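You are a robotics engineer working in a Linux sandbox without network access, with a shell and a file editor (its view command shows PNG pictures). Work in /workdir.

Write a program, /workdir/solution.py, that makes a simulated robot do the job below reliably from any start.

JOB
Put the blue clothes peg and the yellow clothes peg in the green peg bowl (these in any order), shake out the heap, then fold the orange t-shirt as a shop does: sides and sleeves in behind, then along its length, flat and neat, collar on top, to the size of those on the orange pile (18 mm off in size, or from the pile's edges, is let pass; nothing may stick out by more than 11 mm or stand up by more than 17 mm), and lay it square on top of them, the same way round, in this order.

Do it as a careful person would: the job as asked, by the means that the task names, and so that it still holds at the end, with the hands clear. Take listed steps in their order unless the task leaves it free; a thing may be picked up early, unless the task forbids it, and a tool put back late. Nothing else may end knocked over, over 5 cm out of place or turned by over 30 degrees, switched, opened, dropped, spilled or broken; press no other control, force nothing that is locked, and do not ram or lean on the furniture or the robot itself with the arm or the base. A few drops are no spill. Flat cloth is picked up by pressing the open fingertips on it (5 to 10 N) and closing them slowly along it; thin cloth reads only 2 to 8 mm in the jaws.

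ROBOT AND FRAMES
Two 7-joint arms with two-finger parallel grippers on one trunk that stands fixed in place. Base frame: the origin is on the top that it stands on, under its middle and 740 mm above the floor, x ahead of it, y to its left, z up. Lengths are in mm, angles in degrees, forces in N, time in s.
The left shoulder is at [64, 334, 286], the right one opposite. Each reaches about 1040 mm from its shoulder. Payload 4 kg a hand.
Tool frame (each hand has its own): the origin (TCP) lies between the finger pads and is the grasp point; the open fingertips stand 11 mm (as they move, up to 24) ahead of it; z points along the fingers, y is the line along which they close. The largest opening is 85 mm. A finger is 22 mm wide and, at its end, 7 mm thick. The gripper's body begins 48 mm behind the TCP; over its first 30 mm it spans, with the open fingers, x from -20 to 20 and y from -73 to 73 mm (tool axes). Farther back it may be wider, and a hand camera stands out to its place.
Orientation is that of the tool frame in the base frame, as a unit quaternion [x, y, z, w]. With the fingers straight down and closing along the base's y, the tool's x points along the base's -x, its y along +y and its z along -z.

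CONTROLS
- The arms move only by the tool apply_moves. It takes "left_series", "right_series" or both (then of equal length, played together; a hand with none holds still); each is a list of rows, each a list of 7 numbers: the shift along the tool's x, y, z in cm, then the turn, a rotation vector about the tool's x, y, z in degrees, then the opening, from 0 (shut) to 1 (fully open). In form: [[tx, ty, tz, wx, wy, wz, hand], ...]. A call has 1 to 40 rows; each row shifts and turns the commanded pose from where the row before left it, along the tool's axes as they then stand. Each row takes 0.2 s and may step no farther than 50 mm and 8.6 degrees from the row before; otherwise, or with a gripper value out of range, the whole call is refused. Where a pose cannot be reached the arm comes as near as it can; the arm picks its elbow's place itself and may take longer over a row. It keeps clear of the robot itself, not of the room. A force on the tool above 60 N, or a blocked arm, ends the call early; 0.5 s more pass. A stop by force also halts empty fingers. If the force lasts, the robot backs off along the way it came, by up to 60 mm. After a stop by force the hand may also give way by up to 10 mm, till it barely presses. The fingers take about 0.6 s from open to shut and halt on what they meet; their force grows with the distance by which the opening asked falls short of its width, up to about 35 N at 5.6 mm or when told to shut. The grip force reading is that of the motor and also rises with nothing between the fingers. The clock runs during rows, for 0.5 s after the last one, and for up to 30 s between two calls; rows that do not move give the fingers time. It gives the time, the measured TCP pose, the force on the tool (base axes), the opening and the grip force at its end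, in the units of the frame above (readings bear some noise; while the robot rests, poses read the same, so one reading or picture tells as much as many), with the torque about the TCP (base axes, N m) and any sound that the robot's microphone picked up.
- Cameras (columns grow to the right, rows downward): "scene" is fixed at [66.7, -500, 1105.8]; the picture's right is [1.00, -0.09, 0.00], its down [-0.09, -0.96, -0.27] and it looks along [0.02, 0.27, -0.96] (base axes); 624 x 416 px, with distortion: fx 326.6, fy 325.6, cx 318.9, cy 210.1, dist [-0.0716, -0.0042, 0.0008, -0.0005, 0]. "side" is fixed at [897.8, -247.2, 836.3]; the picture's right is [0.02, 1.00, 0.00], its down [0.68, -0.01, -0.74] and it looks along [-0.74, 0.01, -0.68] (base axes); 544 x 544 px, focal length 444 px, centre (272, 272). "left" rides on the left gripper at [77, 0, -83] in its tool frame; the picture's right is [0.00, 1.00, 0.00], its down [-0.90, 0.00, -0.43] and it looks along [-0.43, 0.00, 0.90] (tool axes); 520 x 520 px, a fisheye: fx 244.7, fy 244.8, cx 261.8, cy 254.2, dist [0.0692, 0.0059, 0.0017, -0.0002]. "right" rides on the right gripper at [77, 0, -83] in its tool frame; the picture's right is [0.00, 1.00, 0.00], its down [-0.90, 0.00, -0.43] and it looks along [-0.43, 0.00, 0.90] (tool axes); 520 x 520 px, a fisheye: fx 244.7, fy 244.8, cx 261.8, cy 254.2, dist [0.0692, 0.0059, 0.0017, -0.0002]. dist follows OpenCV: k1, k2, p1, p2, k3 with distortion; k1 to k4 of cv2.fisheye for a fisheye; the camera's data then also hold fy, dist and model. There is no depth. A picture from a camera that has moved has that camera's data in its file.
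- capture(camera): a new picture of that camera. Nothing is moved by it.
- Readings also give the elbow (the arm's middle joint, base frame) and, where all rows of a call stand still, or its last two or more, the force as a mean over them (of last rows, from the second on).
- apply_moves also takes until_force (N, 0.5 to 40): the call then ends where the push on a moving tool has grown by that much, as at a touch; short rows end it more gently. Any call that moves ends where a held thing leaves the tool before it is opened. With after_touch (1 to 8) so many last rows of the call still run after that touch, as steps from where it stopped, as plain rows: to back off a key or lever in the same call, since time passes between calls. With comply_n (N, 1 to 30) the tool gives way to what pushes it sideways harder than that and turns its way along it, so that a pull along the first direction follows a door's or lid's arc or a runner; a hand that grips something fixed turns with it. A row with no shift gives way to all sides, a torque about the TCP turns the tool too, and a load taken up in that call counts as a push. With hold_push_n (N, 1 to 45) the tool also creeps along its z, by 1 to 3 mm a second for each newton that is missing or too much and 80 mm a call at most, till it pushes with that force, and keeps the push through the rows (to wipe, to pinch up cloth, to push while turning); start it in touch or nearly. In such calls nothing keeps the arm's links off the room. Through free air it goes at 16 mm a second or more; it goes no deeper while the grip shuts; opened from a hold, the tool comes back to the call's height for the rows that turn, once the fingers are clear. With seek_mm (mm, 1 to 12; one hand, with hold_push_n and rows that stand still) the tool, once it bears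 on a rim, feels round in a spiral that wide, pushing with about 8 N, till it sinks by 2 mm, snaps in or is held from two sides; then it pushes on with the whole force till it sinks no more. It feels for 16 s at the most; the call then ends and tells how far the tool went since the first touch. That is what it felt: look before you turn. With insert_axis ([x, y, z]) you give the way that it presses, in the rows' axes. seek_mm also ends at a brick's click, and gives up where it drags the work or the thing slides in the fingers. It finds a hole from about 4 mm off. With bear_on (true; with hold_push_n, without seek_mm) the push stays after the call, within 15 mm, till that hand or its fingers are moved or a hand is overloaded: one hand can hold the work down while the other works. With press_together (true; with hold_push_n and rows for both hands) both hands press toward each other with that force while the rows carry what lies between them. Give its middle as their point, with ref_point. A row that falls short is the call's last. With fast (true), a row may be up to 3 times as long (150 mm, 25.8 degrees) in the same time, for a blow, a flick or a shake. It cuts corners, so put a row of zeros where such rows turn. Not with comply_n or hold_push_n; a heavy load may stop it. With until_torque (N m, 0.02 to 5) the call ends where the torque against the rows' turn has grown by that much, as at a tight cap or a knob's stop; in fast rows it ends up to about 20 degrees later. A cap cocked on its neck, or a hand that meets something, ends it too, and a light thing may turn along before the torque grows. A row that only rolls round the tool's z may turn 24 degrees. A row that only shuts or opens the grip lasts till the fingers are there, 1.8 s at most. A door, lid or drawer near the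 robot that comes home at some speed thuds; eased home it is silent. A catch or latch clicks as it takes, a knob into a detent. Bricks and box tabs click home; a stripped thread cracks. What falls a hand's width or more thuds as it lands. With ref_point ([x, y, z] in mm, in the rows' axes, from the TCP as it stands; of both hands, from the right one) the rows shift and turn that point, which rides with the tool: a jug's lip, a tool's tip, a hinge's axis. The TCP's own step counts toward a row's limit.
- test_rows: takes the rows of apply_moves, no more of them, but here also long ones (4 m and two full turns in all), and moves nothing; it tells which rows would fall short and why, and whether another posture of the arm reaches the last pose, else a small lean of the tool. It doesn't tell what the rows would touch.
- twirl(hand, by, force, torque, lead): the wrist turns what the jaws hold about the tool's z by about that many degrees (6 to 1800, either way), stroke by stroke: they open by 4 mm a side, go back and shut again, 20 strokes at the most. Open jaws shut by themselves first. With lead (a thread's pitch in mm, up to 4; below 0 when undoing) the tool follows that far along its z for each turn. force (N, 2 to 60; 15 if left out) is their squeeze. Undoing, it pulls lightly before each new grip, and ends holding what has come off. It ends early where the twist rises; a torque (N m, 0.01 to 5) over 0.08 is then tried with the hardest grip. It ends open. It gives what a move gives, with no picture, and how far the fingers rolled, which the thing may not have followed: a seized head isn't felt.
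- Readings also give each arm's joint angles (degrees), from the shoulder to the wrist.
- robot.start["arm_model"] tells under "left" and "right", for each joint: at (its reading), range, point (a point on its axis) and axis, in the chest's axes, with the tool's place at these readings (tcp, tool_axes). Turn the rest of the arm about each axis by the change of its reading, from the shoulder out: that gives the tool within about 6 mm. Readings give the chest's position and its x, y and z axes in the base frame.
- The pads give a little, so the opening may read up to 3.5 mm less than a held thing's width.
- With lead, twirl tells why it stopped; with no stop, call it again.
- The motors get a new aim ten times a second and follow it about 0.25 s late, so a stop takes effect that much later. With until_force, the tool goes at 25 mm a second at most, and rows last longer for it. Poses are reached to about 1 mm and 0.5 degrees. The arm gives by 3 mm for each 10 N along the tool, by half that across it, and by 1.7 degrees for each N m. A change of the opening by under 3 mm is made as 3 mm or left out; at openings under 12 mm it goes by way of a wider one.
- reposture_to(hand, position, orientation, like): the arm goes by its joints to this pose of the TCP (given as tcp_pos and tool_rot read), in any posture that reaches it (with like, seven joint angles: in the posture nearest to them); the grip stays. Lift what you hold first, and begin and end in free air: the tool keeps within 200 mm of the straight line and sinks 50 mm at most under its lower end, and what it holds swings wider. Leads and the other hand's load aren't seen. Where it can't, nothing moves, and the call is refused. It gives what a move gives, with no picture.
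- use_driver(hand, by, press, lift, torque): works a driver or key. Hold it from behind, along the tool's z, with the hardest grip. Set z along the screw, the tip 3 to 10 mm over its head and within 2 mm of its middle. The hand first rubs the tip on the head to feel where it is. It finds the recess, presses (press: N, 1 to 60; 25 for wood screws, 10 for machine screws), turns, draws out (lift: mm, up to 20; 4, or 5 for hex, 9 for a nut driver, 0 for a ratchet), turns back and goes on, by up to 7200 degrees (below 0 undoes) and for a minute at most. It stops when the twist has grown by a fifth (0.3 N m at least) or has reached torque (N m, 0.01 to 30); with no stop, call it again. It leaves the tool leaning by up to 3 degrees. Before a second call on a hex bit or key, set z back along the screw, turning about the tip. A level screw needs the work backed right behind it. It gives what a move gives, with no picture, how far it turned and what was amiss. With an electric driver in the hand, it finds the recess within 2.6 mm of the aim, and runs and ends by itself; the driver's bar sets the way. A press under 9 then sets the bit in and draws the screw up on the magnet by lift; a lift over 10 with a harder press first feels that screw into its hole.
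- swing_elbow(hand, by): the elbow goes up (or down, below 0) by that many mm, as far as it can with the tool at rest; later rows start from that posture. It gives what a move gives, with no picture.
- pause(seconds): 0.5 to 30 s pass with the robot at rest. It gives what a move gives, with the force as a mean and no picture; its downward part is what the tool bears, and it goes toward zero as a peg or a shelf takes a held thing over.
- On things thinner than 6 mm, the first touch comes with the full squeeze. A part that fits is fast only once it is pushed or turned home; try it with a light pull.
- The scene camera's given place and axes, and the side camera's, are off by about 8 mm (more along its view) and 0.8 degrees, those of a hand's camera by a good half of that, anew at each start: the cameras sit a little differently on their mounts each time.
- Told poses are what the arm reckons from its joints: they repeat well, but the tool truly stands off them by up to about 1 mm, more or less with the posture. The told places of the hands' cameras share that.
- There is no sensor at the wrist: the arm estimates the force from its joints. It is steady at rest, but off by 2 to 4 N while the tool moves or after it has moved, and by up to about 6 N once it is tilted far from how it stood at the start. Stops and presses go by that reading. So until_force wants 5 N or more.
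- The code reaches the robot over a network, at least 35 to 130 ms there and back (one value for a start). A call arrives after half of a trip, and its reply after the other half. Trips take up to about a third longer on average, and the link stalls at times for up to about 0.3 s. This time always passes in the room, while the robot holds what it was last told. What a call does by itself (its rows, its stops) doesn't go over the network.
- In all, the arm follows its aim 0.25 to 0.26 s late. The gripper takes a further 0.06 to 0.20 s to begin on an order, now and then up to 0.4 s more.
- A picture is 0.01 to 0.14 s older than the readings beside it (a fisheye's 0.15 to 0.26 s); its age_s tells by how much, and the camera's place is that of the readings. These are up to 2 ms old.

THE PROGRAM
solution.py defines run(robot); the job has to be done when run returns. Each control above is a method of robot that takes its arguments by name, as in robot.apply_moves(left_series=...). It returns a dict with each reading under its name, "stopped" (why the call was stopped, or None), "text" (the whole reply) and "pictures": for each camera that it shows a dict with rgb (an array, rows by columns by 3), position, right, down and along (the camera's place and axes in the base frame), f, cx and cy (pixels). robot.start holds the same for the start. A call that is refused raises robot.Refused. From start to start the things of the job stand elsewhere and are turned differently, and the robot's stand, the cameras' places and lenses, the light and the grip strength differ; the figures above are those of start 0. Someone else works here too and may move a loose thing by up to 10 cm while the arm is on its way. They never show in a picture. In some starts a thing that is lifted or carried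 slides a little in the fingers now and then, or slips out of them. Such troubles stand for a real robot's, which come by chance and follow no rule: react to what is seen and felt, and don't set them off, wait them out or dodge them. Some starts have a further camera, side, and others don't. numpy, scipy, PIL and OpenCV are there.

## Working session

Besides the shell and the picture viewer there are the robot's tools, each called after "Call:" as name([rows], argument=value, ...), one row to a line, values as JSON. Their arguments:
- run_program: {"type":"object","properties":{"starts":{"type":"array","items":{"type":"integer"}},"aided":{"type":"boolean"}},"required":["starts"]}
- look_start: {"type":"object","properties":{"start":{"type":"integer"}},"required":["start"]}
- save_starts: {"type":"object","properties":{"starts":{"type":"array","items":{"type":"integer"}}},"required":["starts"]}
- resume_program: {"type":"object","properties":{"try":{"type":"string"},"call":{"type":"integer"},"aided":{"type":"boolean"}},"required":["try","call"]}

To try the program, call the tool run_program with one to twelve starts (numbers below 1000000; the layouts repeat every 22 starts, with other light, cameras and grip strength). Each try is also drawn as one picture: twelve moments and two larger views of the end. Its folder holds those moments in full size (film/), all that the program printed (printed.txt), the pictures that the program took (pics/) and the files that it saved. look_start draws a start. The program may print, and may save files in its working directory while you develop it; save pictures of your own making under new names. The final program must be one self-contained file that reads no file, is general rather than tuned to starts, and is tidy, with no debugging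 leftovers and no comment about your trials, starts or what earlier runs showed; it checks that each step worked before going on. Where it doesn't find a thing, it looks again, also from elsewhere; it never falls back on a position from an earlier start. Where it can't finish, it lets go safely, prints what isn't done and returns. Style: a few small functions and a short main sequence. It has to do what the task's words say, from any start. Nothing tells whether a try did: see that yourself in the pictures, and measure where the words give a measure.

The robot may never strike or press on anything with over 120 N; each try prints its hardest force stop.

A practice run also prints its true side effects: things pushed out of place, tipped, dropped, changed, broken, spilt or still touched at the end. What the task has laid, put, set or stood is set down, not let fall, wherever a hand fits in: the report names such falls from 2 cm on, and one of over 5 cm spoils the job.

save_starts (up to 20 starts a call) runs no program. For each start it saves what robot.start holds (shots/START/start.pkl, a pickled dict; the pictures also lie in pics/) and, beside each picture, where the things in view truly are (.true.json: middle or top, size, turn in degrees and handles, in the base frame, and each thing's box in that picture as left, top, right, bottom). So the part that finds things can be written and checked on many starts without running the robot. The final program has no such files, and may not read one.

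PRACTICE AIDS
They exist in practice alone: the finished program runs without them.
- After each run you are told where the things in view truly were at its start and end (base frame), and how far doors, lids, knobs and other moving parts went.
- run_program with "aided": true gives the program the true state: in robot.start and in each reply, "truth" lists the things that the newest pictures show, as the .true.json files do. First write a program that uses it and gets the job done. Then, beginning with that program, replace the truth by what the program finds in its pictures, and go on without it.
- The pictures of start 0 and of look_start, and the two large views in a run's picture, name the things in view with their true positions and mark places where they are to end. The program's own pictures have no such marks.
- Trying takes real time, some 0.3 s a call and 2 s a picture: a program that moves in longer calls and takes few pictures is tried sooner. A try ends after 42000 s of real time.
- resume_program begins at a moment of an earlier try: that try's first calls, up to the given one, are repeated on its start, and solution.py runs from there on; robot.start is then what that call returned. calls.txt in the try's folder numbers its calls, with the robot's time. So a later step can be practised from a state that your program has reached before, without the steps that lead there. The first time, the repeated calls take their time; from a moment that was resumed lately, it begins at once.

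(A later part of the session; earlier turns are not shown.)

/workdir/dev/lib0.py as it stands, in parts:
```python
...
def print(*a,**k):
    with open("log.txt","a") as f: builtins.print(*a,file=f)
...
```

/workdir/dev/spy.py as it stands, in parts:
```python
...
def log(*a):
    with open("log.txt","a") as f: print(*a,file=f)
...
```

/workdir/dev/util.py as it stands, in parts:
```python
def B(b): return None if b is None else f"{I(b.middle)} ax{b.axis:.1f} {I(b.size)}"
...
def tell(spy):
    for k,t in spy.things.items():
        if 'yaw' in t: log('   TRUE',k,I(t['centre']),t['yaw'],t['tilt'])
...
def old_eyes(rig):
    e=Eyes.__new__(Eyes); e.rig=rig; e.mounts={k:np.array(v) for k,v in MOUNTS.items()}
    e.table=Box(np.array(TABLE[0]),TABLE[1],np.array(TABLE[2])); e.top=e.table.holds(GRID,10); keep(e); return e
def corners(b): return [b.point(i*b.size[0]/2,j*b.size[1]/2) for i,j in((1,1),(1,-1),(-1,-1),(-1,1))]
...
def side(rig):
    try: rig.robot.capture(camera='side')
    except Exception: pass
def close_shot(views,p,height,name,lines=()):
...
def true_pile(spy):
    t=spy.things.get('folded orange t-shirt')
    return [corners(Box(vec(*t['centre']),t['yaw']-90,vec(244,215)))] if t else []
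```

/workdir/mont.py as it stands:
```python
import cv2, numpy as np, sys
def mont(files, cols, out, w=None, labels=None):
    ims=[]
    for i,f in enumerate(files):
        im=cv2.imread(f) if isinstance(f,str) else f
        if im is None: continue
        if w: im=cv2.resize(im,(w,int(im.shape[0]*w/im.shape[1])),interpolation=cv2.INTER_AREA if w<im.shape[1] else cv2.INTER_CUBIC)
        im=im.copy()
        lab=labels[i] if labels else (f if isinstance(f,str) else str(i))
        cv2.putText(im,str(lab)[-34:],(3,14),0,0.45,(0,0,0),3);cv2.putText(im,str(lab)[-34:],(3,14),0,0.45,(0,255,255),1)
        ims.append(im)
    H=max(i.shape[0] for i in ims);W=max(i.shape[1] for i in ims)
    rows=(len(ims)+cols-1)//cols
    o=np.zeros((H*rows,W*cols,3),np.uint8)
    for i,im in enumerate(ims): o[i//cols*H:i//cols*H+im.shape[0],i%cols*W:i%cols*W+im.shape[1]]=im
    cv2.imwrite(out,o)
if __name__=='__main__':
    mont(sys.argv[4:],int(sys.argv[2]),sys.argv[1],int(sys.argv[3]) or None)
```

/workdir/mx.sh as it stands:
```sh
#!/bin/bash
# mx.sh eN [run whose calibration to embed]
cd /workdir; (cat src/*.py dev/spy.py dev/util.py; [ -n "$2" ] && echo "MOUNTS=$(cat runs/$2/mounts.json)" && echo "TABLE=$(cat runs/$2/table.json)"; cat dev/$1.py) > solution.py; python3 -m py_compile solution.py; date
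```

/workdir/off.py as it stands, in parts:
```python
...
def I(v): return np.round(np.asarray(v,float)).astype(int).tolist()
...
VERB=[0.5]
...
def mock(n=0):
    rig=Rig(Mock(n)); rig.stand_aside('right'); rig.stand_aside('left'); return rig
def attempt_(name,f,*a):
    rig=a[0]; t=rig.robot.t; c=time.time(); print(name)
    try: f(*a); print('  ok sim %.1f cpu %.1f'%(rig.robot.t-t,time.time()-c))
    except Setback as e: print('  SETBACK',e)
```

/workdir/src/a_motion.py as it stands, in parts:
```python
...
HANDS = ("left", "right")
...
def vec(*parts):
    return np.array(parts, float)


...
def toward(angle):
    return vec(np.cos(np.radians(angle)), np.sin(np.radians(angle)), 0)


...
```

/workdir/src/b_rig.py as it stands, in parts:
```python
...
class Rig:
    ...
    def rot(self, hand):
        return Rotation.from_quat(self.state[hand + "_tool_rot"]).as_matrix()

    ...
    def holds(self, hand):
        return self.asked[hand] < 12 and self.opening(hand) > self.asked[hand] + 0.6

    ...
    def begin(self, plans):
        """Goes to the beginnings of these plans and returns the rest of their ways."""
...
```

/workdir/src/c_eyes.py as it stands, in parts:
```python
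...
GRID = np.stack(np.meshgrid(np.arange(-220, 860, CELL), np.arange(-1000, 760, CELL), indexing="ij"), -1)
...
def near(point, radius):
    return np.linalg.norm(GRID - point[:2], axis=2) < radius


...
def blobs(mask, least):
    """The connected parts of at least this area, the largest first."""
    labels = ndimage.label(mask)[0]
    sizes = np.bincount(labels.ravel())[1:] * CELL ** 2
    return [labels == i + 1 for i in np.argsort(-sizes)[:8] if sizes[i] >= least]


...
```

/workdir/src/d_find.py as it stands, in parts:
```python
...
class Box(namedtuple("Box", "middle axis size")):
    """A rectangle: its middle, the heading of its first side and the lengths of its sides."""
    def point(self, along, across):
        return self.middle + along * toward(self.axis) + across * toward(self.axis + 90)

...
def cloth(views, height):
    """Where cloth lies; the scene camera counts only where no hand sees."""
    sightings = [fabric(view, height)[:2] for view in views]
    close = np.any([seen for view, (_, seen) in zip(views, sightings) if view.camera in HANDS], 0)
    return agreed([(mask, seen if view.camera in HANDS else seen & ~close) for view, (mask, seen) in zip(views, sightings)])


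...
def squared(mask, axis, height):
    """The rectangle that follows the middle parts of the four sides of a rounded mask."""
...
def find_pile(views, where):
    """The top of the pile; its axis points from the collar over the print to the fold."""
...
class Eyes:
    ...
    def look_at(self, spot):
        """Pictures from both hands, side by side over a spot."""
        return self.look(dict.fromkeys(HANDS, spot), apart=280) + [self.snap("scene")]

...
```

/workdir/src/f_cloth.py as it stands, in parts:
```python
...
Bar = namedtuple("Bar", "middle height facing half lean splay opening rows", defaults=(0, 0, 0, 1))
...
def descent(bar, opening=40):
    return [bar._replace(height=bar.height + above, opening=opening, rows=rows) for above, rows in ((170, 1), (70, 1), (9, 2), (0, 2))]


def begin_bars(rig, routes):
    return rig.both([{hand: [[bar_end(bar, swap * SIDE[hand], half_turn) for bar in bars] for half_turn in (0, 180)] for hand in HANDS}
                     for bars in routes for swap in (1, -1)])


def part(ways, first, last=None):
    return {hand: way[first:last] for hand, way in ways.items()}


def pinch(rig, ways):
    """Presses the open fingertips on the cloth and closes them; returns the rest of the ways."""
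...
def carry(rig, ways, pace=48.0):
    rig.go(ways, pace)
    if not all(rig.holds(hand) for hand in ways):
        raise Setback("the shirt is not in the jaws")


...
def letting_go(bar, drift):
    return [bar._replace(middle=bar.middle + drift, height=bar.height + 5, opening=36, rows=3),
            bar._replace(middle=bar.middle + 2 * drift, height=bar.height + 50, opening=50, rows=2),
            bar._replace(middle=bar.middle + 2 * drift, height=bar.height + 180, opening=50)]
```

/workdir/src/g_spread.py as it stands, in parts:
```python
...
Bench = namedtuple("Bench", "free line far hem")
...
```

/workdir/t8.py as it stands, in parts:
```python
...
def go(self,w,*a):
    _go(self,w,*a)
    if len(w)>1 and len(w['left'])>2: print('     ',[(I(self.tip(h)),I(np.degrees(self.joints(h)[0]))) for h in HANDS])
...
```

View /workdir/pics/t.png

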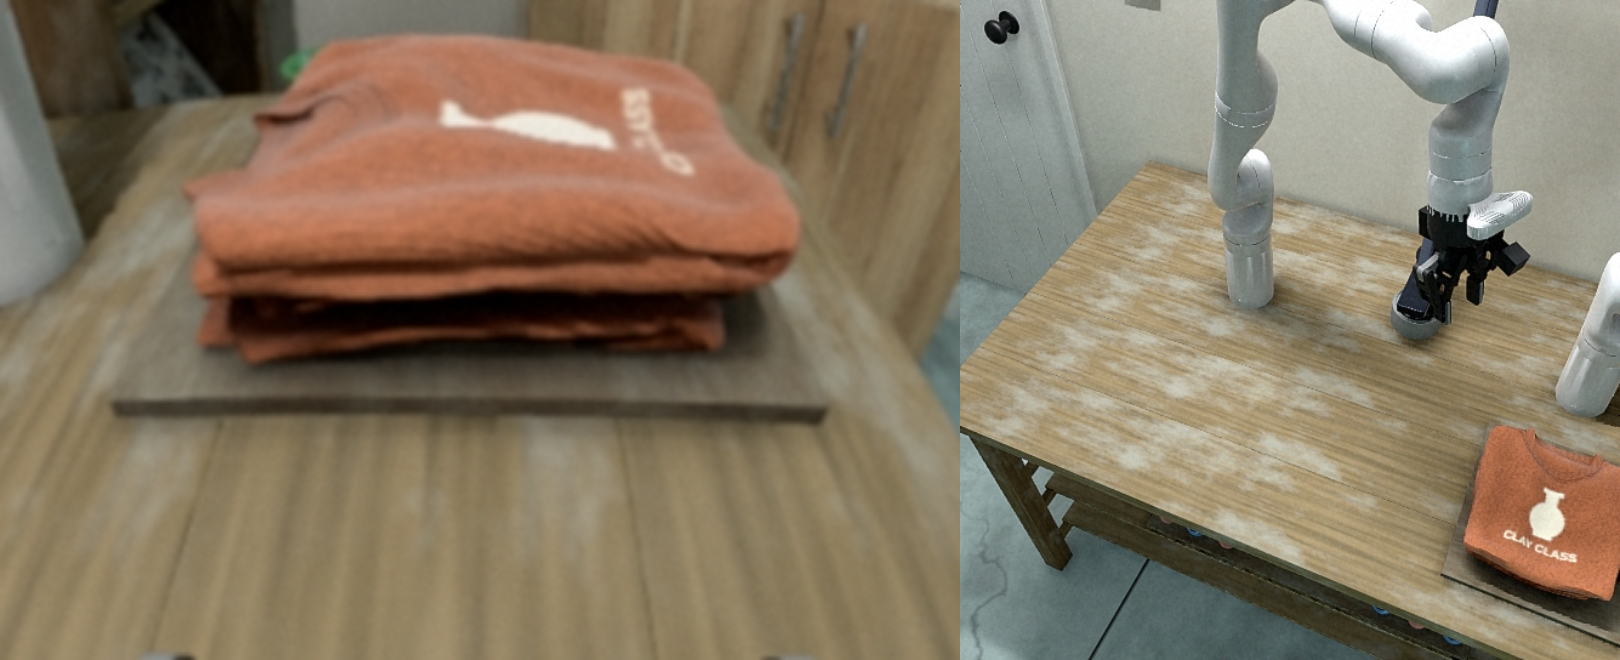

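```bash
cd /workdir && cat >> dev/util.py <<'EOF'
def stepwise(rig,ways,cuts,pace):
    for a,b in zip(cuts,cuts[1:]):
        carry(rig,part(ways,a,b),pace); side(rig)
def resumed(robot):
    rig,spy=begin(robot); eyes=old_eyes(rig)
    pile=Box(vec(340,311,49),0.2,vec(229,210))
    edge=eyes.table.middle[0]+eyes.table.size[0]/2
    return rig,spy,eyes,pile,Bench(eyes.top&~pile.holds(GRID,15),min(edge-171,345),min(edge-50,480),pile.middle[1]-160)
EOF
cat > dev/e20.py <<'EOF'
def fold_length(rig, strip):
    ahead=toward(strip.axis+180)
    grip=Bar(strip.point(0,0),0,strip.axis+180,70,0,12)
    route=[grip._replace(middle=grip.middle+a*ahead,height=z) for a,z in ((-50,80),(-170,135),(-60,105),(100,60),(200,35),(225,25))]
    ways=pinch(rig,begin_bars(rig,[descent(grip,50)+route+letting_go(route[-1],8*ahead)]))
    stepwise(rig,ways,[0,2,3,4,6],40)
    rig.go(part(ways,-3))
def lay2(rig,packet,pile):
    grip=Bar(packet.point(packet.size[0]/2-190,0),0,packet.axis,70,0,12)
    def over(along,height,lean,splay): return Bar(pile.point(along,0),pile.middle[2]+height,pile.axis,grip.half,lean,splay)
    ahead=toward(packet.axis)
    route=[grip._replace(middle=grip.middle+20*ahead,height=90,splay=20),grip._replace(middle=grip.middle+120*ahead,height=240,splay=26),
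           Bar(grip.middle+120*ahead+vec(30,0,0),280,(grip.facing+pile.axis)/2,70,0,26),Bar(grip.middle+140*ahead+vec(70,0,0),290,pile.axis,70,0,26),
           over(115,235,0,20),over(112,195,0,20),over(-10,120,-10,20),over(-70,50,-20,14),over(-82,25,-20,12)]
    ways=pinch(rig,begin_bars(rig,[descent(grip._replace(height=6),56)+route+letting_go(route[-1],-6*toward(pile.axis))]))
    stepwise(rig,ways,[0,1,5,7,9],40)
    rig.go(part(ways,-3))
@guarded
def run(robot):
    rig,spy,eyes,pile,bench=resumed(robot)
    strip=Box(vec(335,-57,0),-90.4,vec(488,212))
    fold_length(rig,strip)
    V=eyes.look_at((335,50)); m=blobs(cloth(V,14)&bench.free,0)[0]; packet=squared(m,90,0); log('PACKET',B(packet)); close_shot(V,packet.middle,14,'packet',[corners(packet)]); side(rig)
    lay2(rig,packet,pile)
    V=eyes.look_at(pile.middle); find_pile(V,near(pile.middle,250)); close_shot(V,pile.middle,68,'end',true_pile(spy)); tell(spy); side(rig)
EOF
cat > sh.sh <<'EOF'
#!/bin/bash
# sh.sh RUN : log and montage of side views + close shots
cd /workdir; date; d=$(ls -d runs/$1* | head -1); grep -av "plan\|captu\|pause\|TRUE" $d/log.txt | sed 's/ q\[[^]]*\]//g' | cut -c1-200 | tail -${2:-45}
python3 - $d <<'PY'
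import sys,glob,cv2,numpy as np,os
d=sys.argv[1]
S=[cv2.resize(cv2.imread(f)[120:400,264:544],(390,390),interpolation=cv2.INTER_CUBIC) for f in sorted(glob.glob(d+'/pics/*_side.png'))[-10:]]
S+=[np.zeros((390,390,3),np.uint8)]*(-len(S)%5)
rows=[np.hstack(S[i:i+5]) for i in range(0,len(S),5)]
C=[cv2.imread(f) for f in sorted(glob.glob(d+'/packet*.png'))+sorted(glob.glob(d+'/end*.png'))]
for i in range(0,len(C),2):
    c=np.hstack(C[i:i+2]); rows.append(np.pad(c,((0,0),(0,1950-c.shape[1]),(0,0))))
cv2.imwrite('pics/t.png',np.vstack(rows))
PY
EOF
chmod +x sh.sh; cat t8.py | head -30; cat off.py | head -60; ./mx.sh e20 040_start4
```

```text
from off import *
VERB[0]=.95
_go=Rig.go
def go(self,w,*a):
    _go(self,w,*a)
    if len(w)>1 and len(w['left'])>2: print('     ',[(I(self.tip(h)),I(np.degrees(self.joints(h)[0]))) for h in HANDS])
Rig.go=go
for cx,px_,ax in ((345,364,0),(345,315,5),(309,315,-2)):
    attempt_(f'lay {cx} {px_}',lay_on_pile,mock(),Box(vec(cx,-55,0),-92,vec(470,342)),Box(vec(px_,311,48),ax,vec(230,205)))
import pickle,glob,time
for f in sorted(glob.glob('/workdir/src/*.py')): exec(open(f).read())
class Fake:
    Refused=KeyError
    def __init__(s,n=0): s.start=pickle.load(open(f'/workdir/shots/{n}/start.pkl','rb'))
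def I(v): return np.round(np.asarray(v,float)).astype(int).tolist()
import cam, json, os
from mont import mont
def views(run,mounts=None,sel=slice(None),side=False):
    d=f'/workdir/runs/{run}'; n=int(run.split('start')[1])
    if mounts is None:
        mounts={c:np.zeros(6) for c in ('left','right','scene','side')}
        if os.path.exists(d+'/mounts.json'): mounts.update({k:np.array(v) for k,v in json.load(open(d+'/mounts.json')).items()})
    rig=Rig(Fake(n%22)); caps=[json.loads(l) for l in open(d+'/caps.jsonl')]
    F=sorted(glob.glob(d+'/pics/*.png')); k=len(F)-len(caps); out=[]
    for i,f in list(enumerate(F))[sel]:
        c=f[:-4].split('_')[-1]
        if c=='side' and not side: continue
        if i>=k: rig.state=caps[i-k]
        v=View(cam.load(f),c,mounts,rig.body(c)); v.file=f; v.state=rig.state; out.append(v)
    return out
def px(p): return (int(round(GRID.shape[1]-1-(p[1]-GRID[0,0,1])/CELL)),int(round(GRID.shape[0]-1-(p[0]-GRID[0,0,0])/CELL)))
def poly(im,P,col=(0,255,0),closed=True): cv2.polylines(im,[np.array([px(p) for p in P])],closed,col,1,cv2.LINE_AA)
def edge(im,m,col=(255,255,0)): im[show(m&~ndimage.binary_erosion(m))]=col
def show(im):  # x up, y left
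    return np.ascontiguousarray(im[::-1,::-1])
def rgbtop(v,z=0):
    c,s=v.top(z); return show((np.clip(np.exp(c)-4,0,255)*s[...,None]).astype(np.uint8)[...,::-1])
def grey(a,lo,hi): return show(cv2.cvtColor(np.clip((np.nan_to_num(a,nan=lo)-lo)/(hi-lo)*255,0,255).astype(np.uint8),cv2.COLOR_GRAY2BGR))
class Mock(Fake):
    """kinematics only"""
    def __init__(s,n=0):
        Fake.__init__(s,n); s.s={k:v for k,v in s.start.items() if k!='pictures'}; s.s['stopped']=None; s.rig=Rig(s); s.t=0
    def put(s,h,q):
        p,R,_,_=s.rig.chain[h].place(q); s.s=dict(s.s); s.s[h+'_tcp_pos']=p[0].tolist(); s.s[h+'_tool_rot']=Rotation.from_matrix(R[0]).as_quat().tolist(); s.s[h+'_joint angles']=np.degrees(q[0]).tolist()
    def apply_moves(s,**k):
        for h in HANDS:
            if h+'_series' in k:
                s.rig.state=s.s; p,R,q=s.rig.pos(h),s.rig.rot(h),s.rig.joints(h)
                for r in k[h+'_series']:
                    p=p+R@vec(*r[:3])*10; R=R@Rotation.from_rotvec(np.radians(r[3:6])).as_matrix(); q,_=s.rig.chain[h].solve(q,p,R,5)
                s.put(h,q); s.s[h+'_opening']=max(r[6]*85,3); n=len(k[h+'_series'])
        s.t+=n*.2+.5; return s.s
    def reposture_to(s,hand,position,orientation,like): s.put(hand,np.radians([like])); s.t+=6; return s.s
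    def pause(s,seconds): return s.s
def why(rig,hand,plan,others=None):
    ch=rig.chain[hand]
    if plan.posture is None: print('   no posture'); return
    q=plan.posture[None]; pos,rot=sampled(plan.way); out=[]
    for k in range(len(pos)):
        q,m=ch.solve(q,pos[k],rot[k],3); o=None if others is None else others[min(k,len(others)-1)]
        out.append((rig.room(hand,q,o)[0][0] if m[0]<6 else -m[0]/20,k/8,m[0],rig.room(hand,q,None)[0][0],I(np.degrees(q[0])),I(pos[k]),I(100*rot[k][:,2])))
    w=min(out); print('   %s room %.2f at leg %.2f miss %.0f alone %.2f q%s p%s z%s'%(hand,*w))
_begin=Rig.begin
VERB=[0.5]
def begin_v(self,plans):
    for h,p in plans.items():
        if p.room<VERB[0]: why(self,h,p,plans[OTHER[h]].track if len(plans)>1 else self.standing(OTHER[h]))
    return _begin(self,plans)
Rig.begin=begin_v
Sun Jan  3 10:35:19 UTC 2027
```

```bash
cd /workdir && cat > t9.py <<'EOF'
from off import *
import sys
VERB[0]=.95
def stepwise(rig,ways,cuts,pace): carry(rig,part(ways,cuts[0],cuts[-1]),pace)
exec(open(f'dev/{sys.argv[1]}.py').read().split('@guarded')[0])
for cx,px_,ax in ((335,340,0),(345,364,0),(345,320,5),(309,320,-2)):
    attempt_(f'fold {cx}',fold_length,mock(),Box(vec(cx,-55,0),-92,vec(488,212)))
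    attempt_(f'lay {cx} {px_}',lay2,mock(),Box(vec(cx,55,0),90,vec(244,212)),Box(vec(px_,311,48),ax,vec(230,205)))
EOF
./py t9.py e20
```

```text
fold 335
   left room 0.64 at leg 8.25 miss 0 alone 0.64 q[35, 25, -9, 139, 23, 15, 117] p[271, 154, 57] z[5, 0, -100]
  ok sim 24.3 cpu 0.6
lay 335 340
   left room -2.10 at leg 6.62 miss 0 alone 0.96 q[25, 37, -40, 65, 28, 104, 12] p[410, 50, 309] z[-9, 32, -94]
   right room -1.42 at leg 7.38 miss 1 alone -0.10 q[66, 46, 8, 39, -175, -81, -155] p[417, 263, 310] z[28, 13, -95]
  SETBACK a place is out of reach
fold 345
   left room 0.66 at leg 10.12 miss 0 alone 0.66 q[24, 25, -14, 139, 23, 17, 124] p[283, 181, 59] z[2, 0, -100]
  ok sim 24.3 cpu 0.6
lay 345 364
   left room -1.88 at leg 7.00 miss 0 alone 1.12 q[34, 35, -28, 65, 27, 102, 31] p[415, 48, 313] z[0, 37, -93]
   right room -1.35 at leg 15.00 miss 6 alone -0.10 q[86, 50, 15, 41, -175, -71, -175] p[263, 376, 272] z[33, 25, -91]
  SETBACK a place is out of reach
fold 345
   left room 0.66 at leg 10.12 miss 0 alone 0.66 q[24, 25, -14, 139, 23, 17, 124] p[283, 181, 59] z[2, 0, -100]
  ok sim 24.3 cpu 0.6
lay 345 320
   left room -1.45 at leg 7.62 miss 0 alone -1.45 q[119, -69, 53, 101, -132, -99, 26] p[420, 327, 308] z[3, -38, -93]
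   right room 0.71 at leg 0.12 miss 0 alone 2.44 q[14, 43, -42, 79, 19, 75, 124] p[419, -13, 183] z[-21, 0, -98]
  SETBACK a place is out of reach
fold 309
   left room 0.67 at leg 10.12 miss 0 alone 0.67 q[20, 26, -19, 139, 16, 21, 130] p[249, 181, 59] z[-8, 0, -100]
  ok sim 24.3 cpu 0.6
lay 309 320
   left room -1.45 at leg 9.25 miss 0 alone -1.45 q[118, -84, 46, 108, -124, -111, 31] p[403, 386, 247] z[3, -34, -94]
   right room 0.29 at leg 14.00 miss 0 alone 0.29 q[84, 38, 0, 89, 28, 43, -13] p[216, 240, 143] z[34, 20, -92]
  SETBACK a place is out of reach
```

```bash
cd /workdir && sed -i 's/over(115,235,0,20),over(112,195,0,20),over(-10,120,-10,20),over(-70,50,-20,14),over(-82,25,-20,12)/over(115,235,0,20),over(112,195,0,20),over(-10,120,5,20),over(-70,50,15,14),over(-82,25,18,12)/' dev/e20.py && ./py t9.py e20 | grep -v fold
```

```text
   left room 0.64 at leg 8.25 miss 0 alone 0.64 q[35, 25, -9, 139, 23, 15, 117] p[271, 154, 57] z[5, 0, -100]
  ok sim 24.3 cpu 0.7
lay 335 340
   left room 0.30 at leg 5.62 miss 0 alone 0.30 q[22, -13, -19, 124, 1, 50, -13] p[290, 141, 288] z[29, -14, -95]
   right room 0.71 at leg 1.00 miss 0 alone 3.34 q[34, 42, -6, 88, -4, 60, -36] p[409, -13, 96] z[-21, 0, -98]
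  ok sim 23.3 cpu 1.3
   left room 0.66 at leg 10.12 miss 0 alone 0.66 q[24, 25, -14, 139, 23, 17, 124] p[283, 181, 59] z[2, 0, -100]
  ok sim 24.3 cpu 0.7
lay 345 364
   left room 0.39 at leg 5.75 miss 0 alone 0.39 q[20, -12, -12, 123, -6, 50, 5] p[307, 149, 293] z[26, -20, -94]
   right room 0.71 at leg 1.00 miss 0 alone 3.34 q[33, 43, -6, 86, -4, 61, -36] p[419, -13, 96] z[-21, 0, -98]
  ok sim 23.3 cpu 1.4
   left room 0.66 at leg 10.12 miss 0 alone 0.66 q[24, 25, -14, 139, 23, 17, 124] p[283, 181, 59] z[2, 0, -100]
  ok sim 24.3 cpu 0.7
lay 345 320
   left room 0.42 at leg 5.75 miss 0 alone 0.42 q[19, -13, -14, 123, -5, 50, 1] p[305, 147, 293] z[27, -19, -94]
   right room 0.71 at leg 1.00 miss 0 alone 3.34 q[33, 43, -6, 86, -4, 61, -36] p[419, -13, 96] z[-21, 0, -98]
  ok sim 23.3 cpu 1.3
   left room 0.67 at leg 10.12 miss 0 alone 0.67 q[20, 26, -19, 139, 16, 21, 130] p[249, 181, 59] z[-8, 0, -100]
  ok sim 24.3 cpu 0.7
lay 309 320
   left room -0.23 at leg 5.62 miss 0 alone -0.23 q[33, -14, -11, 124, 2, 53, -16] p[265, 141, 288] z[25, -15, -96]
   right room 0.71 at leg 1.00 miss 0 alone 3.34 q[36, 40, -6, 93, -5, 57, -37] p[383, -13, 96] z[-21, 0, -98]
  SETBACK a place is out of reach
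```

```bash
cd /workdir && ./mx.sh e20 040_start4
```

```text
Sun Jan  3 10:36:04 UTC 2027
```

Call:
resume_program(try="044_start4", call=252, aided=true)

```text
start 4: the program ran to its end; ended at 577 s after 50 calls; force stops 0; side effects: pile board was pushed out of place; picture: runs/046_start4/film.png
truly, at the start (base frame, mm): blue clothes peg middle [375.0, 100.0, 20.0], turned 78.0 degrees; green peg bowl middle [255.0, 100.0, 32.0], turned 90.0 degrees; yellow clothes peg middle [438.0, 124.0, 20.0], turned -43.0 degrees; orange t-shirt middle [84.0, -629.0, 35.0], its own corners (two of the hem, then the upper outer ends) [[162.0, -648.0, 2.0], [83.0, -653.0, 2.0], [85.0, -528.0, 1.0], [130.0, -711.0, 3.0]], the middle of its top edge [1.0, -562.0, 2.0], 18% lying open; folded orange t-shirt middle [340.0, -92.0, 43.0], turned 91.0 degrees; folded orange t-shirt middle [335.0, -98.0, 22.0], turned 89.0 degrees; shirt board middle [335.0, -25.0, 6.0], turned 90.0 degrees
truly, at the end (base frame, mm): blue clothes peg middle [376.0, 505.0, 20.0], turned 78.0 degrees; green peg bowl middle [256.0, 505.0, 32.0], turned 90.0 degrees; yellow clothes peg middle [439.0, 528.0, 20.0], turned -43.0 degrees; orange t-shirt middle [364.0, 263.0, 54.0], its own corners (two of the hem, then the upper outer ends) [[417.0, 100.0, 3.0], [330.0, 148.0, 13.0], [337.0, 317.0, 61.0], [349.0, 314.0, 59.0]], the middle of its top edge [229.0, 313.0, 55.0], 35% lying open; folded orange t-shirt middle [342.0, 319.0, 43.0], turned 90.0 degrees; folded orange t-shirt middle [335.0, 307.0, 22.0], turned 88.0 degrees; shirt board middle [335.0, 380.0, 6.0], turned 90.0 degrees
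```

```bash
cd /workdir && ./sh.sh 046 60
```

```text
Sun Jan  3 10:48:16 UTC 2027
      T [[388,181,2],[275,176,1],[364,-198,8],[289,-200,1]] neck [336,-294,2] open 0.57 top 22.0 C[[445,-275],[445,182],[226,180],[230,-276]]
1 [494|4] apply   L[261,-56,191] o50.6 F[-3,-1,1]
2 [498|7] repos   R[410,-57,191] o50.6 F[0,1,3]
3 [499|7] apply   R[409,-58,191] o50.6 F[0,1,2]
4 [500|8] apply   L[261,-57,91] o50.6 F[-1,-1,0] R[409,-58,91] o50.6 F[-2,1,2]
5 [501|14] apply   L[261,-57,30] o50.6 F[0,0,1] R[410,-57,29] o50.6 F[-1,3,0]
6 [502|24] apply   L[261,-57,26] o50.9 F[0,-1,2] R[410,-57,26] o50.6 F[-2,1,3]
      T [[388,181,2],[275,176,1],[364,-197,8],[289,-200,1]] neck [336,-294,2] open 0.57 top 22.0 C[[445,-275],[445,182],[226,180],[230,-276]]
7 [503|35] apply   L[261,-56,26] o50.9 F[-2,0,6] R[410,-57,26] o50.9 F[-3,0,7]
8 [504|59] apply   L[261,-58,29] o7.0 F[-4,-2,7] R[411,-57,28] o6.4 F[-1,0,9]
      T [[385,162,2],[270,155,2],[365,-180,8],[290,-183,1]] neck [338,-276,2] open 0.52 top 30.0 C[[446,-257],[441,165],[222,158],[231,-257]]
9 [507|105] apply   L[259,-225,155] o6.7 F[-1,1,1] R[409,-227,155] o6.4 F[-1,2,1]
      T [[385,-83,2],[276,-82,2],[365,-190,20],[292,-183,7]] neck [337,-279,2] open 0.25 top 155.0 C[[440,-265],[441,-80],[231,-72],[227,-263]]
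11 [509|136] apply   L[259,-118,127] o6.7 F[-1,-2,1] R[409,-119,129] o6.4 F[-2,2,0]
      T [[385,-83,2],[276,-81,2],[365,-184,15],[292,-180,2]] neck [337,-279,2] open 0.25 top 128.0 C[[440,-265],[441,-80],[229,-73],[227,-263]]
13 [511|163] apply   L[261,44,84] o6.7 F[1,-2,0] R[410,42,82] o6.4 F[-2,1,0]
      T [[385,-16,1],[283,-6,1],[363,-70,20],[292,-72,7]] neck [336,-165,2] open 0.27 top 84.0 C[[440,-152],[435,52],[237,49],[224,-145]]
15 [513|189] apply   L[267,168,50] o6.7 F[-2,-1,0] R[411,168,50] o6.4 F[-2,1,2]
      T [[387,85,1],[286,100,1],[366,49,24],[295,42,13]] neck [341,-44,2] open 0.27 top 49.0 C[[450,-24],[437,177],[238,173],[229,-27]]
17 [516|213] apply   L[264,182,225] o49.9 F[-2,0,0] R[410,183,226] o49.9 F[1,0,1]
      T [[387,85,2],[286,100,1],[366,48,24],[295,42,13]] neck [341,-44,2] open 0.29 top 42.0 C[[450,-24],[438,184],[236,184],[229,-28]]
18 [520|216] repos   R[277,-141,399] o49.9 F[1,2,1]
19 [522|217] apply   R[277,-141,401] o49.9 F[0,2,1]
20 [526|221] apply   L[276,220,400] o49.9 F[-1,0,1]
PACKET [336, 74, 0] ax91.0 [234, 219]
26 [532|229] apply   R[412,2,198] o56.0 F[0,1,-1]
27 [540|235] repos   L[263,-1,195] o49.9 F[0,2,0]
28 [541|236] apply   L[263,-1,197] o56.0 F[-1,2,0]
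29 [542|237] apply   L[264,-1,95] o56.0 F[-1,-1,1] R[412,2,94] o56.0 F[0,1,1]
30 [544|252] apply   L[262,-1,35] o56.0 F[0,-1,2] R[412,2,35] o56.0 F[-2,2,2]
      T [[387,85,2],[286,100,1],[367,47,23],[295,41,12]] neck [340,-45,2] open 0.29 top 39.0 C[[450,-26],[438,184],[236,184],[229,-28]]
31 [545|262] apply   L[263,-1,31] o56.0 F[-2,-1,2] R[412,2,32] o56.0 F[-1,1,2]
      T [[387,85,2],[286,100,1],[367,47,22],[295,41,11]] neck [340,-45,2] open 0.29 top 39.0 C[[450,-26],[438,184],[236,183],[229,-28]]
32 [546|273] apply   L[263,0,29] o56.0 F[-1,-2,2] R[412,2,29] o56.3 F[-1,0,4]
      T [[387,85,2],[286,100,1],[367,47,22],[295,41,10]] neck [340,-45,2] open 0.29 top 39.0 C[[449,-25],[438,184],[236,183],[229,-28]]
33 [548|303] apply   L[263,0,32] o6.4 F[1,0,2] R[412,1,30] o4.8 F[-3,2,3]
      T [[387,84,2],[286,100,1],[367,36,20],[295,38,7]] neck [338,-44,6] open 0.27 top 40.0 C[[437,-32],[445,171],[238,174],[234,-30]]
34 [550|333] apply   L[259,19,112] o3.2 F[-1,1,-1] R[415,22,113] o4.5 F[-3,1,1]
      T [[387,84,2],[286,100,1],[366,46,45],[303,26,28]] neck [336,1,50] open 0.24 top 101.0 C[[444,172],[239,178],[241,-12],[434,-8]]
36 [556|456] apply   L[455,390,306] o3.2 F[-1,0,1] R[456,233,307] o3.8 F[-1,1,-1]
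      T [[416,100,2],[330,147,14],[461,322,185],[462,313,185]] neck [431,315,246] open 0.23 top 295.0 C[[522,197],[425,411],[291,181],[423,99]]
38 [558|544] apply   L[332,388,193] o3.2 F[2,0,2] R[333,233,192] o3.8 F[-1,0,0]
      T [[416,100,2],[330,147,13],[363,323,75],[374,315,80]] neck [310,314,130] open 0.29 top 181.0 C[[487,117],[426,380],[300,409],[297,174]]
40 [561|643] apply   L[264,386,96] o3.2 F[0,1,1] R[266,236,96] o3.8 F[-3,0,1]
      T [[417,100,3],[330,148,13],[336,317,61],[348,314,60]] neck [231,314,55] open 0.34 top 98.0 C[[512,194],[230,413],[220,225],[424,99]]
42 [563|668] apply   L[252,385,274] o50.6 F[2,2,0] R[253,235,275] o50.6 F[-3,1,0]
      T [[417,100,3],[330,148,13],[337,317,61],[349,314,59]] neck [229,313,55] open 0.35 top 99.0 C[[514,194],[230,420],[216,223],[424,99]]
43 [567|671] apply   R[303,104,399] o50.6 F[-1,1,0]
44 [573|676] repos   L[282,426,400] o50.6 F[0,1,2]
45 [574|676] apply   L[281,426,400] o50.6 F[-1,1,1]
   > find_pile None
```

View /workdir/pics/t.png

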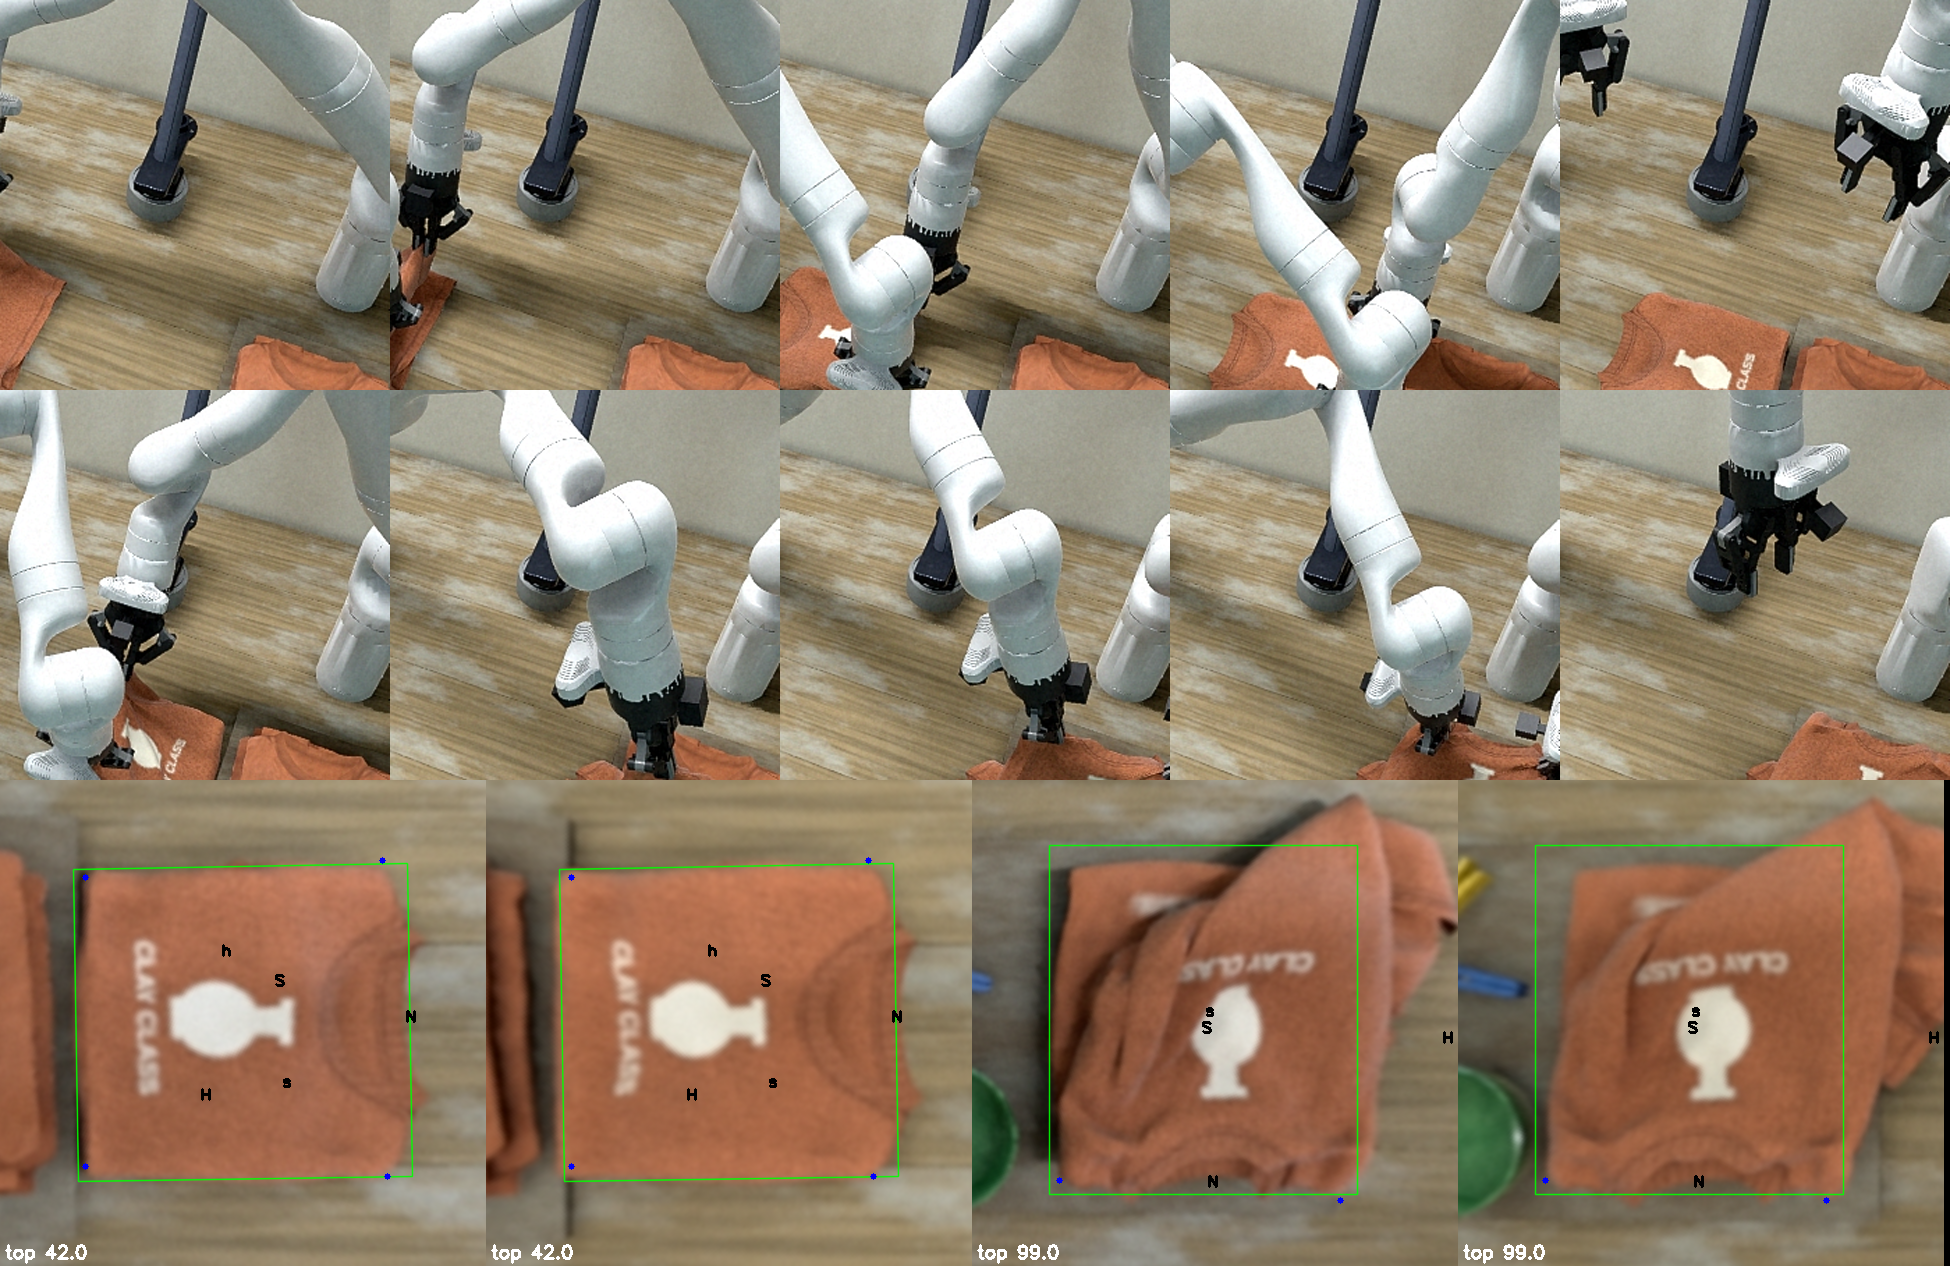

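```bash
cd /workdir && cat > dev/e21.py <<'EOF'
def lay(rig, strip, pile, half=84, s0=10, s1=10, lean=20):
    grip = Bar(strip.point(0, 0), 0, strip.axis + 180, half, 0, s0)
    def over(along, height, lean):
        return Bar(pile.point(along, 0), pile.middle[2] + height, pile.axis, half, lean, s1)
    route = [grip._replace(height=90), grip._replace(height=260, splay=s1),
             Bar(grip.middle + vec(30, -20, 0), 290, (grip.facing + pile.axis) / 2, half, 0, s1),
             Bar(grip.middle + vec(30, 0, 0), 300, pile.axis, half, 0, s1),
             over(-122, 255, lean), over(-126, 222, lean), over(39, 77, 22), over(86, 37, 20), over(104, 20, 20)]
    ways = pinch(rig, begin_bars(rig, [descent(grip, 50) + route + letting_go(route[-1], 8 * toward(pile.axis))]))
    stepwise(rig,ways,[0,2,4,5,7,9],40)
    rig.go(part(ways, -3))
@guarded
def run(robot):
    rig,spy,eyes,pile,bench=resumed(robot)
    strip=Box(vec(335,-57,0),-90.4,vec(488,212))
    lay(rig,strip,pile)
    V=eyes.look_at(pile.middle); find_pile(V,near(pile.middle,250)); close_shot(V,pile.middle,68,'end',true_pile(spy)); tell(spy); side(rig)
EOF
cat > t9.py <<'EOF'
from off import *
import sys
VERB[0]=.6
def stepwise(rig,ways,cuts,pace): carry(rig,part(ways,cuts[0],cuts[-1]),pace)
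exec(open(f'dev/{sys.argv[1]}.py').read().split('@guarded')[0])
_p=pinch
def pinch(rig,ways):
    for h in HANDS: print('    ',h,[I(np.degrees(np.arcsin(s.rot[:2,2]))) for s in ways[h][2:-3]], 'cam',I(ways[h][2].rot[:,0]))
    return _p(rig,ways)
for a in eval(sys.argv[2]):
  for cx,px_,ax in ((335,340,0),(309,325,-2)):
    attempt_(f'lay {cx} {px_} {a}',lay,mock(),Box(vec(cx,-55,0),-91,vec(488,212)),Box(vec(px_,311,48),ax,vec(230,205)),*a)
EOF
./py t9.py e21 "[(84,10,10,20),(84,10,10,35),(84,16,16,35),(84,20,20,30)]"; python3 mont.py pics/t.png 3 600 runs/046_start4/pics/*_side.png | tail -1
```

```text
lay 335 340 (84, 10, 10, 20)
     left [[10, 0], [10, 0], [10, 0], [7, -7], [0, -10], [-20, -10], [-20, -10], [-22, -10], [-20, -10], [-20, -10]] cam [1, 0, 0]
     right [[-10, 0], [-10, 0], [-10, 0], [-7, 7], [0, 10], [-20, 10], [-20, 10], [-22, 10], [-16, 10], [-19, 14]] cam [1, 0, 0]
  ok sim 24.1 cpu 1.2
lay 309 325 (84, 10, 10, 20)
     left [[10, 0], [10, 0], [10, 0], [7, -7], [0, -10], [-20, -9], [-20, -9], [-22, -9], [-20, -9], [-20, -9]] cam [1, 0, 0]
     right [[-10, 0], [-10, 0], [-10, 0], [-7, 7], [0, 10], [-19, 11], [-19, 11], [-21, 11], [-19, 11], [-19, 11]] cam [1, 0, 0]
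  ok sim 24.1 cpu 1.2
lay 335 340 (84, 10, 10, 35)
     left [[10, 0], [10, 0], [10, 0], [7, -7], [0, -10], [-27, -10], [-34, -10], [-22, -10], [-20, -10], [-20, -10]] cam [1, 0, 0]
     right [[-10, 0], [-10, 0], [-10, 0], [-7, 7], [0, 10], [-34, 10], [-34, 10], [-22, 10], [-16, 10], [-19, 14]] cam [1, 0, 0]
  ok sim 24.1 cpu 1.1
lay 309 325 (84, 10, 10, 35)
     left [[10, 0], [10, 0], [10, 0], [7, -7], [0, -10], [-31, -5], [-35, -9], [-22, -9], [-20, -9], [-20, -9]] cam [1, 0, 0]
     right [[-10, 0], [-10, 0], [-10, 0], [-7, 7], [0, 10], [-34, 11], [-34, 11], [-21, 11], [-19, 11], [-19, 11]] cam [1, 0, 0]
  ok sim 24.1 cpu 1.1
lay 335 340 (84, 16, 16, 35)
     left [[16, 0], [16, 0], [16, 0], [11, -11], [0, -16], [-26, -13], [-33, -16], [-21, -16], [-19, -16], [-19, -16]] cam [1, 0, 0]
     right [[-16, 0], [-16, 0], [-16, 0], [-11, 11], [0, 16], [-33, 16], [-33, 16], [-21, 16], [-19, 16], [-19, 16]] cam [1, 0, 0]
  ok sim 24.1 cpu 1.1
lay 309 325 (84, 16, 16, 35)
     left [[16, 0], [16, 0], [16, 0], [11, -12], [-1, -16], [-26, -15], [-34, -15], [-22, -15], [-20, -15], [-20, -15]] cam [1, 0, 0]
     right [[-16, 0], [-16, 0], [-16, 0], [-11, 12], [1, 16], [-33, 17], [-33, 17], [-21, 17], [-19, 17], [-19, 17]] cam [1, 0, 0]
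  ok sim 23.4 cpu 1.1
lay 335 340 (84, 20, 20, 30)
     left [[20, 0], [20, 0], [20, 0], [14, -14], [0, -20], [-24, -16], [-28, -20], [-21, -20], [-19, -20], [-19, -20]] cam [1, 0, 0]
     right [[-20, 0], [-20, 0], [-20, 0], [-14, 14], [0, 20], [-28, 20], [-28, 20], [-21, 20], [-19, 20], [-19, 20]] cam [1, 0, 0]
  ok sim 23.4 cpu 1.1
lay 309 325 (84, 20, 20, 30)
     left [[20, 0], [20, 0], [20, 0], [14, -14], [-1, -20], [-25, -15], [-29, -19], [-21, -19], [-19, -19], [-19, -19]] cam [1, 0, 0]
     right [[-20, 0], [-20, 0], [-20, 0], [-14, 14], [1, 20], [-27, 21], [-27, 21], [-20, 21], [-18, 21], [-18, 21]] cam [1, 0, 0]
  ok sim 23.4 cpu 1.1
```

```bash
cd /workdir && sed -i 's/\[120:400,264:544\]/[200:544,200:544]/' sh.sh && ./mx.sh e21 040_start4
```

```text
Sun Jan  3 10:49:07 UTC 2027
```

Call:
resume_program(try="044_start4", call=252, aided=true)

```text
start 4: the program ran to its end; ended at 538 s after 27 calls; force stops 0; side effects: pile board was pushed out of place; picture: runs/047_start4/film.png
truly, at the start (base frame, mm): blue clothes peg middle [375.0, 100.0, 20.0], turned 78.0 degrees; green peg bowl middle [255.0, 100.0, 32.0], turned 90.0 degrees; yellow clothes peg middle [438.0, 124.0, 20.0], turned -43.0 degrees; orange t-shirt middle [84.0, -629.0, 35.0], its own corners (two of the hem, then the upper outer ends) [[162.0, -648.0, 2.0], [83.0, -653.0, 2.0], [85.0, -528.0, 1.0], [130.0, -711.0, 3.0]], the middle of its top edge [1.0, -562.0, 2.0], 18% lying open; folded orange t-shirt middle [340.0, -92.0, 43.0], turned 91.0 degrees; folded orange t-shirt middle [335.0, -98.0, 22.0], turned 89.0 degrees; shirt board middle [335.0, -25.0, 6.0], turned 90.0 degrees
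truly, at the end (base frame, mm): blue clothes peg middle [376.0, 505.0, 20.0], turned 78.0 degrees; green peg bowl middle [256.0, 505.0, 32.0], turned 90.0 degrees; yellow clothes peg middle [439.0, 528.0, 20.0], turned -43.0 degrees; orange t-shirt middle [347.0, 309.0, 65.0], its own corners (two of the hem, then the upper outer ends) [[233.0, 235.0, 58.0], [230.0, 422.0, 64.0], [302.0, 314.0, 66.0], [286.0, 306.0, 61.0]], the middle of its top edge [228.0, 309.0, 56.0], 31% lying open; folded orange t-shirt middle [341.0, 313.0, 43.0], turned 91.0 degrees; folded orange t-shirt middle [335.0, 306.0, 22.0], turned 88.0 degrees; shirt board middle [335.0, 380.0, 6.0], turned 90.0 degrees
```

```bash
cd /workdir && ./sh.sh 047 19
```

```text
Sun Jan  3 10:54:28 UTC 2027
7 [501|49] apply   L[247,-58,29] o7.7 F[-1,-2,8] R[423,-56,29] o8.3 F[0,2,6]
      T [[385,161,2],[271,155,2],[365,-181,8],[290,-184,1]] neck [336,-274,2] open 0.52 top 32.0 C[[446,-257],[441,164],[222,158],[224,-255]]
8 [504|87] apply   L[246,-57,279] o7.0 F[0,-1,-1] R[423,-58,281] o6.7 F[-1,1,0]
      T [[406,-63,35],[237,-51,33],[334,-67,111],[340,-44,95]] neck [336,-90,38] open 0.11 top 279.0 C[[452,-30],[232,-14],[221,-110],[442,-110]]
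10 [507|130] apply   L[366,32,325] o6.7 F[-1,-2,0] R[365,-146,324] o6.7 F[1,2,1]
      T [[358,-125,78],[386,48,79],[365,-60,155],[385,-58,138]] neck [338,-56,80] open 0.11 top 322.0 C[[423,47],[318,55],[311,-162],[397,-165]]
12 [511|173] apply   L[227,399,328] o6.4 F[0,1,0] R[228,222,327] o6.7 F[-2,1,0]
      T [[203,241,81],[214,415,80],[215,313,157],[229,308,140]] neck [183,310,87] open 0.11 top 326.0 C[[240,201],[252,417],[146,416],[160,196]]
14 [514|212] apply   L[388,400,149] o6.4 F[-1,1,2] R[388,224,148] o6.4 F[-2,0,1]
      T [[207,239,26],[223,413,17],[260,315,68],[246,307,64]] neck [199,310,25] open 0.26 top 147.0 C[[383,207],[384,414],[195,430],[203,189]]
16 [515|235] apply   L[451,399,91] o6.7 F[-1,0,1] R[452,222,91] o6.7 F[-1,1,1]
      T [[233,235,58],[230,422,64],[302,314,66],[286,306,61]] neck [228,309,56] open 0.3 top 90.0 C[[451,211],[448,413],[235,430],[239,196]]
18 [518|256] apply   L[467,399,268] o50.6 F[0,0,2] R[465,220,267] o50.6 F[-2,-1,-1]
      T [[233,235,58],[230,422,64],[302,314,66],[286,306,61]] neck [228,309,56] open 0.31 top 87.0 C[[453,204],[461,410],[235,431],[239,196]]
19 [527|262] repos   R[303,104,400] o50.6 F[1,1,-1]
20 [528|263] apply   R[302,103,400] o50.6 F[-2,1,0]
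21 [534|268] repos   L[281,426,399] o50.6 F[-1,0,0]
22 [535|268] apply   L[282,426,400] o50.6 F[1,0,0]
   > find_pile [345, 310, 71] ax-0.5 [238, 238]
```

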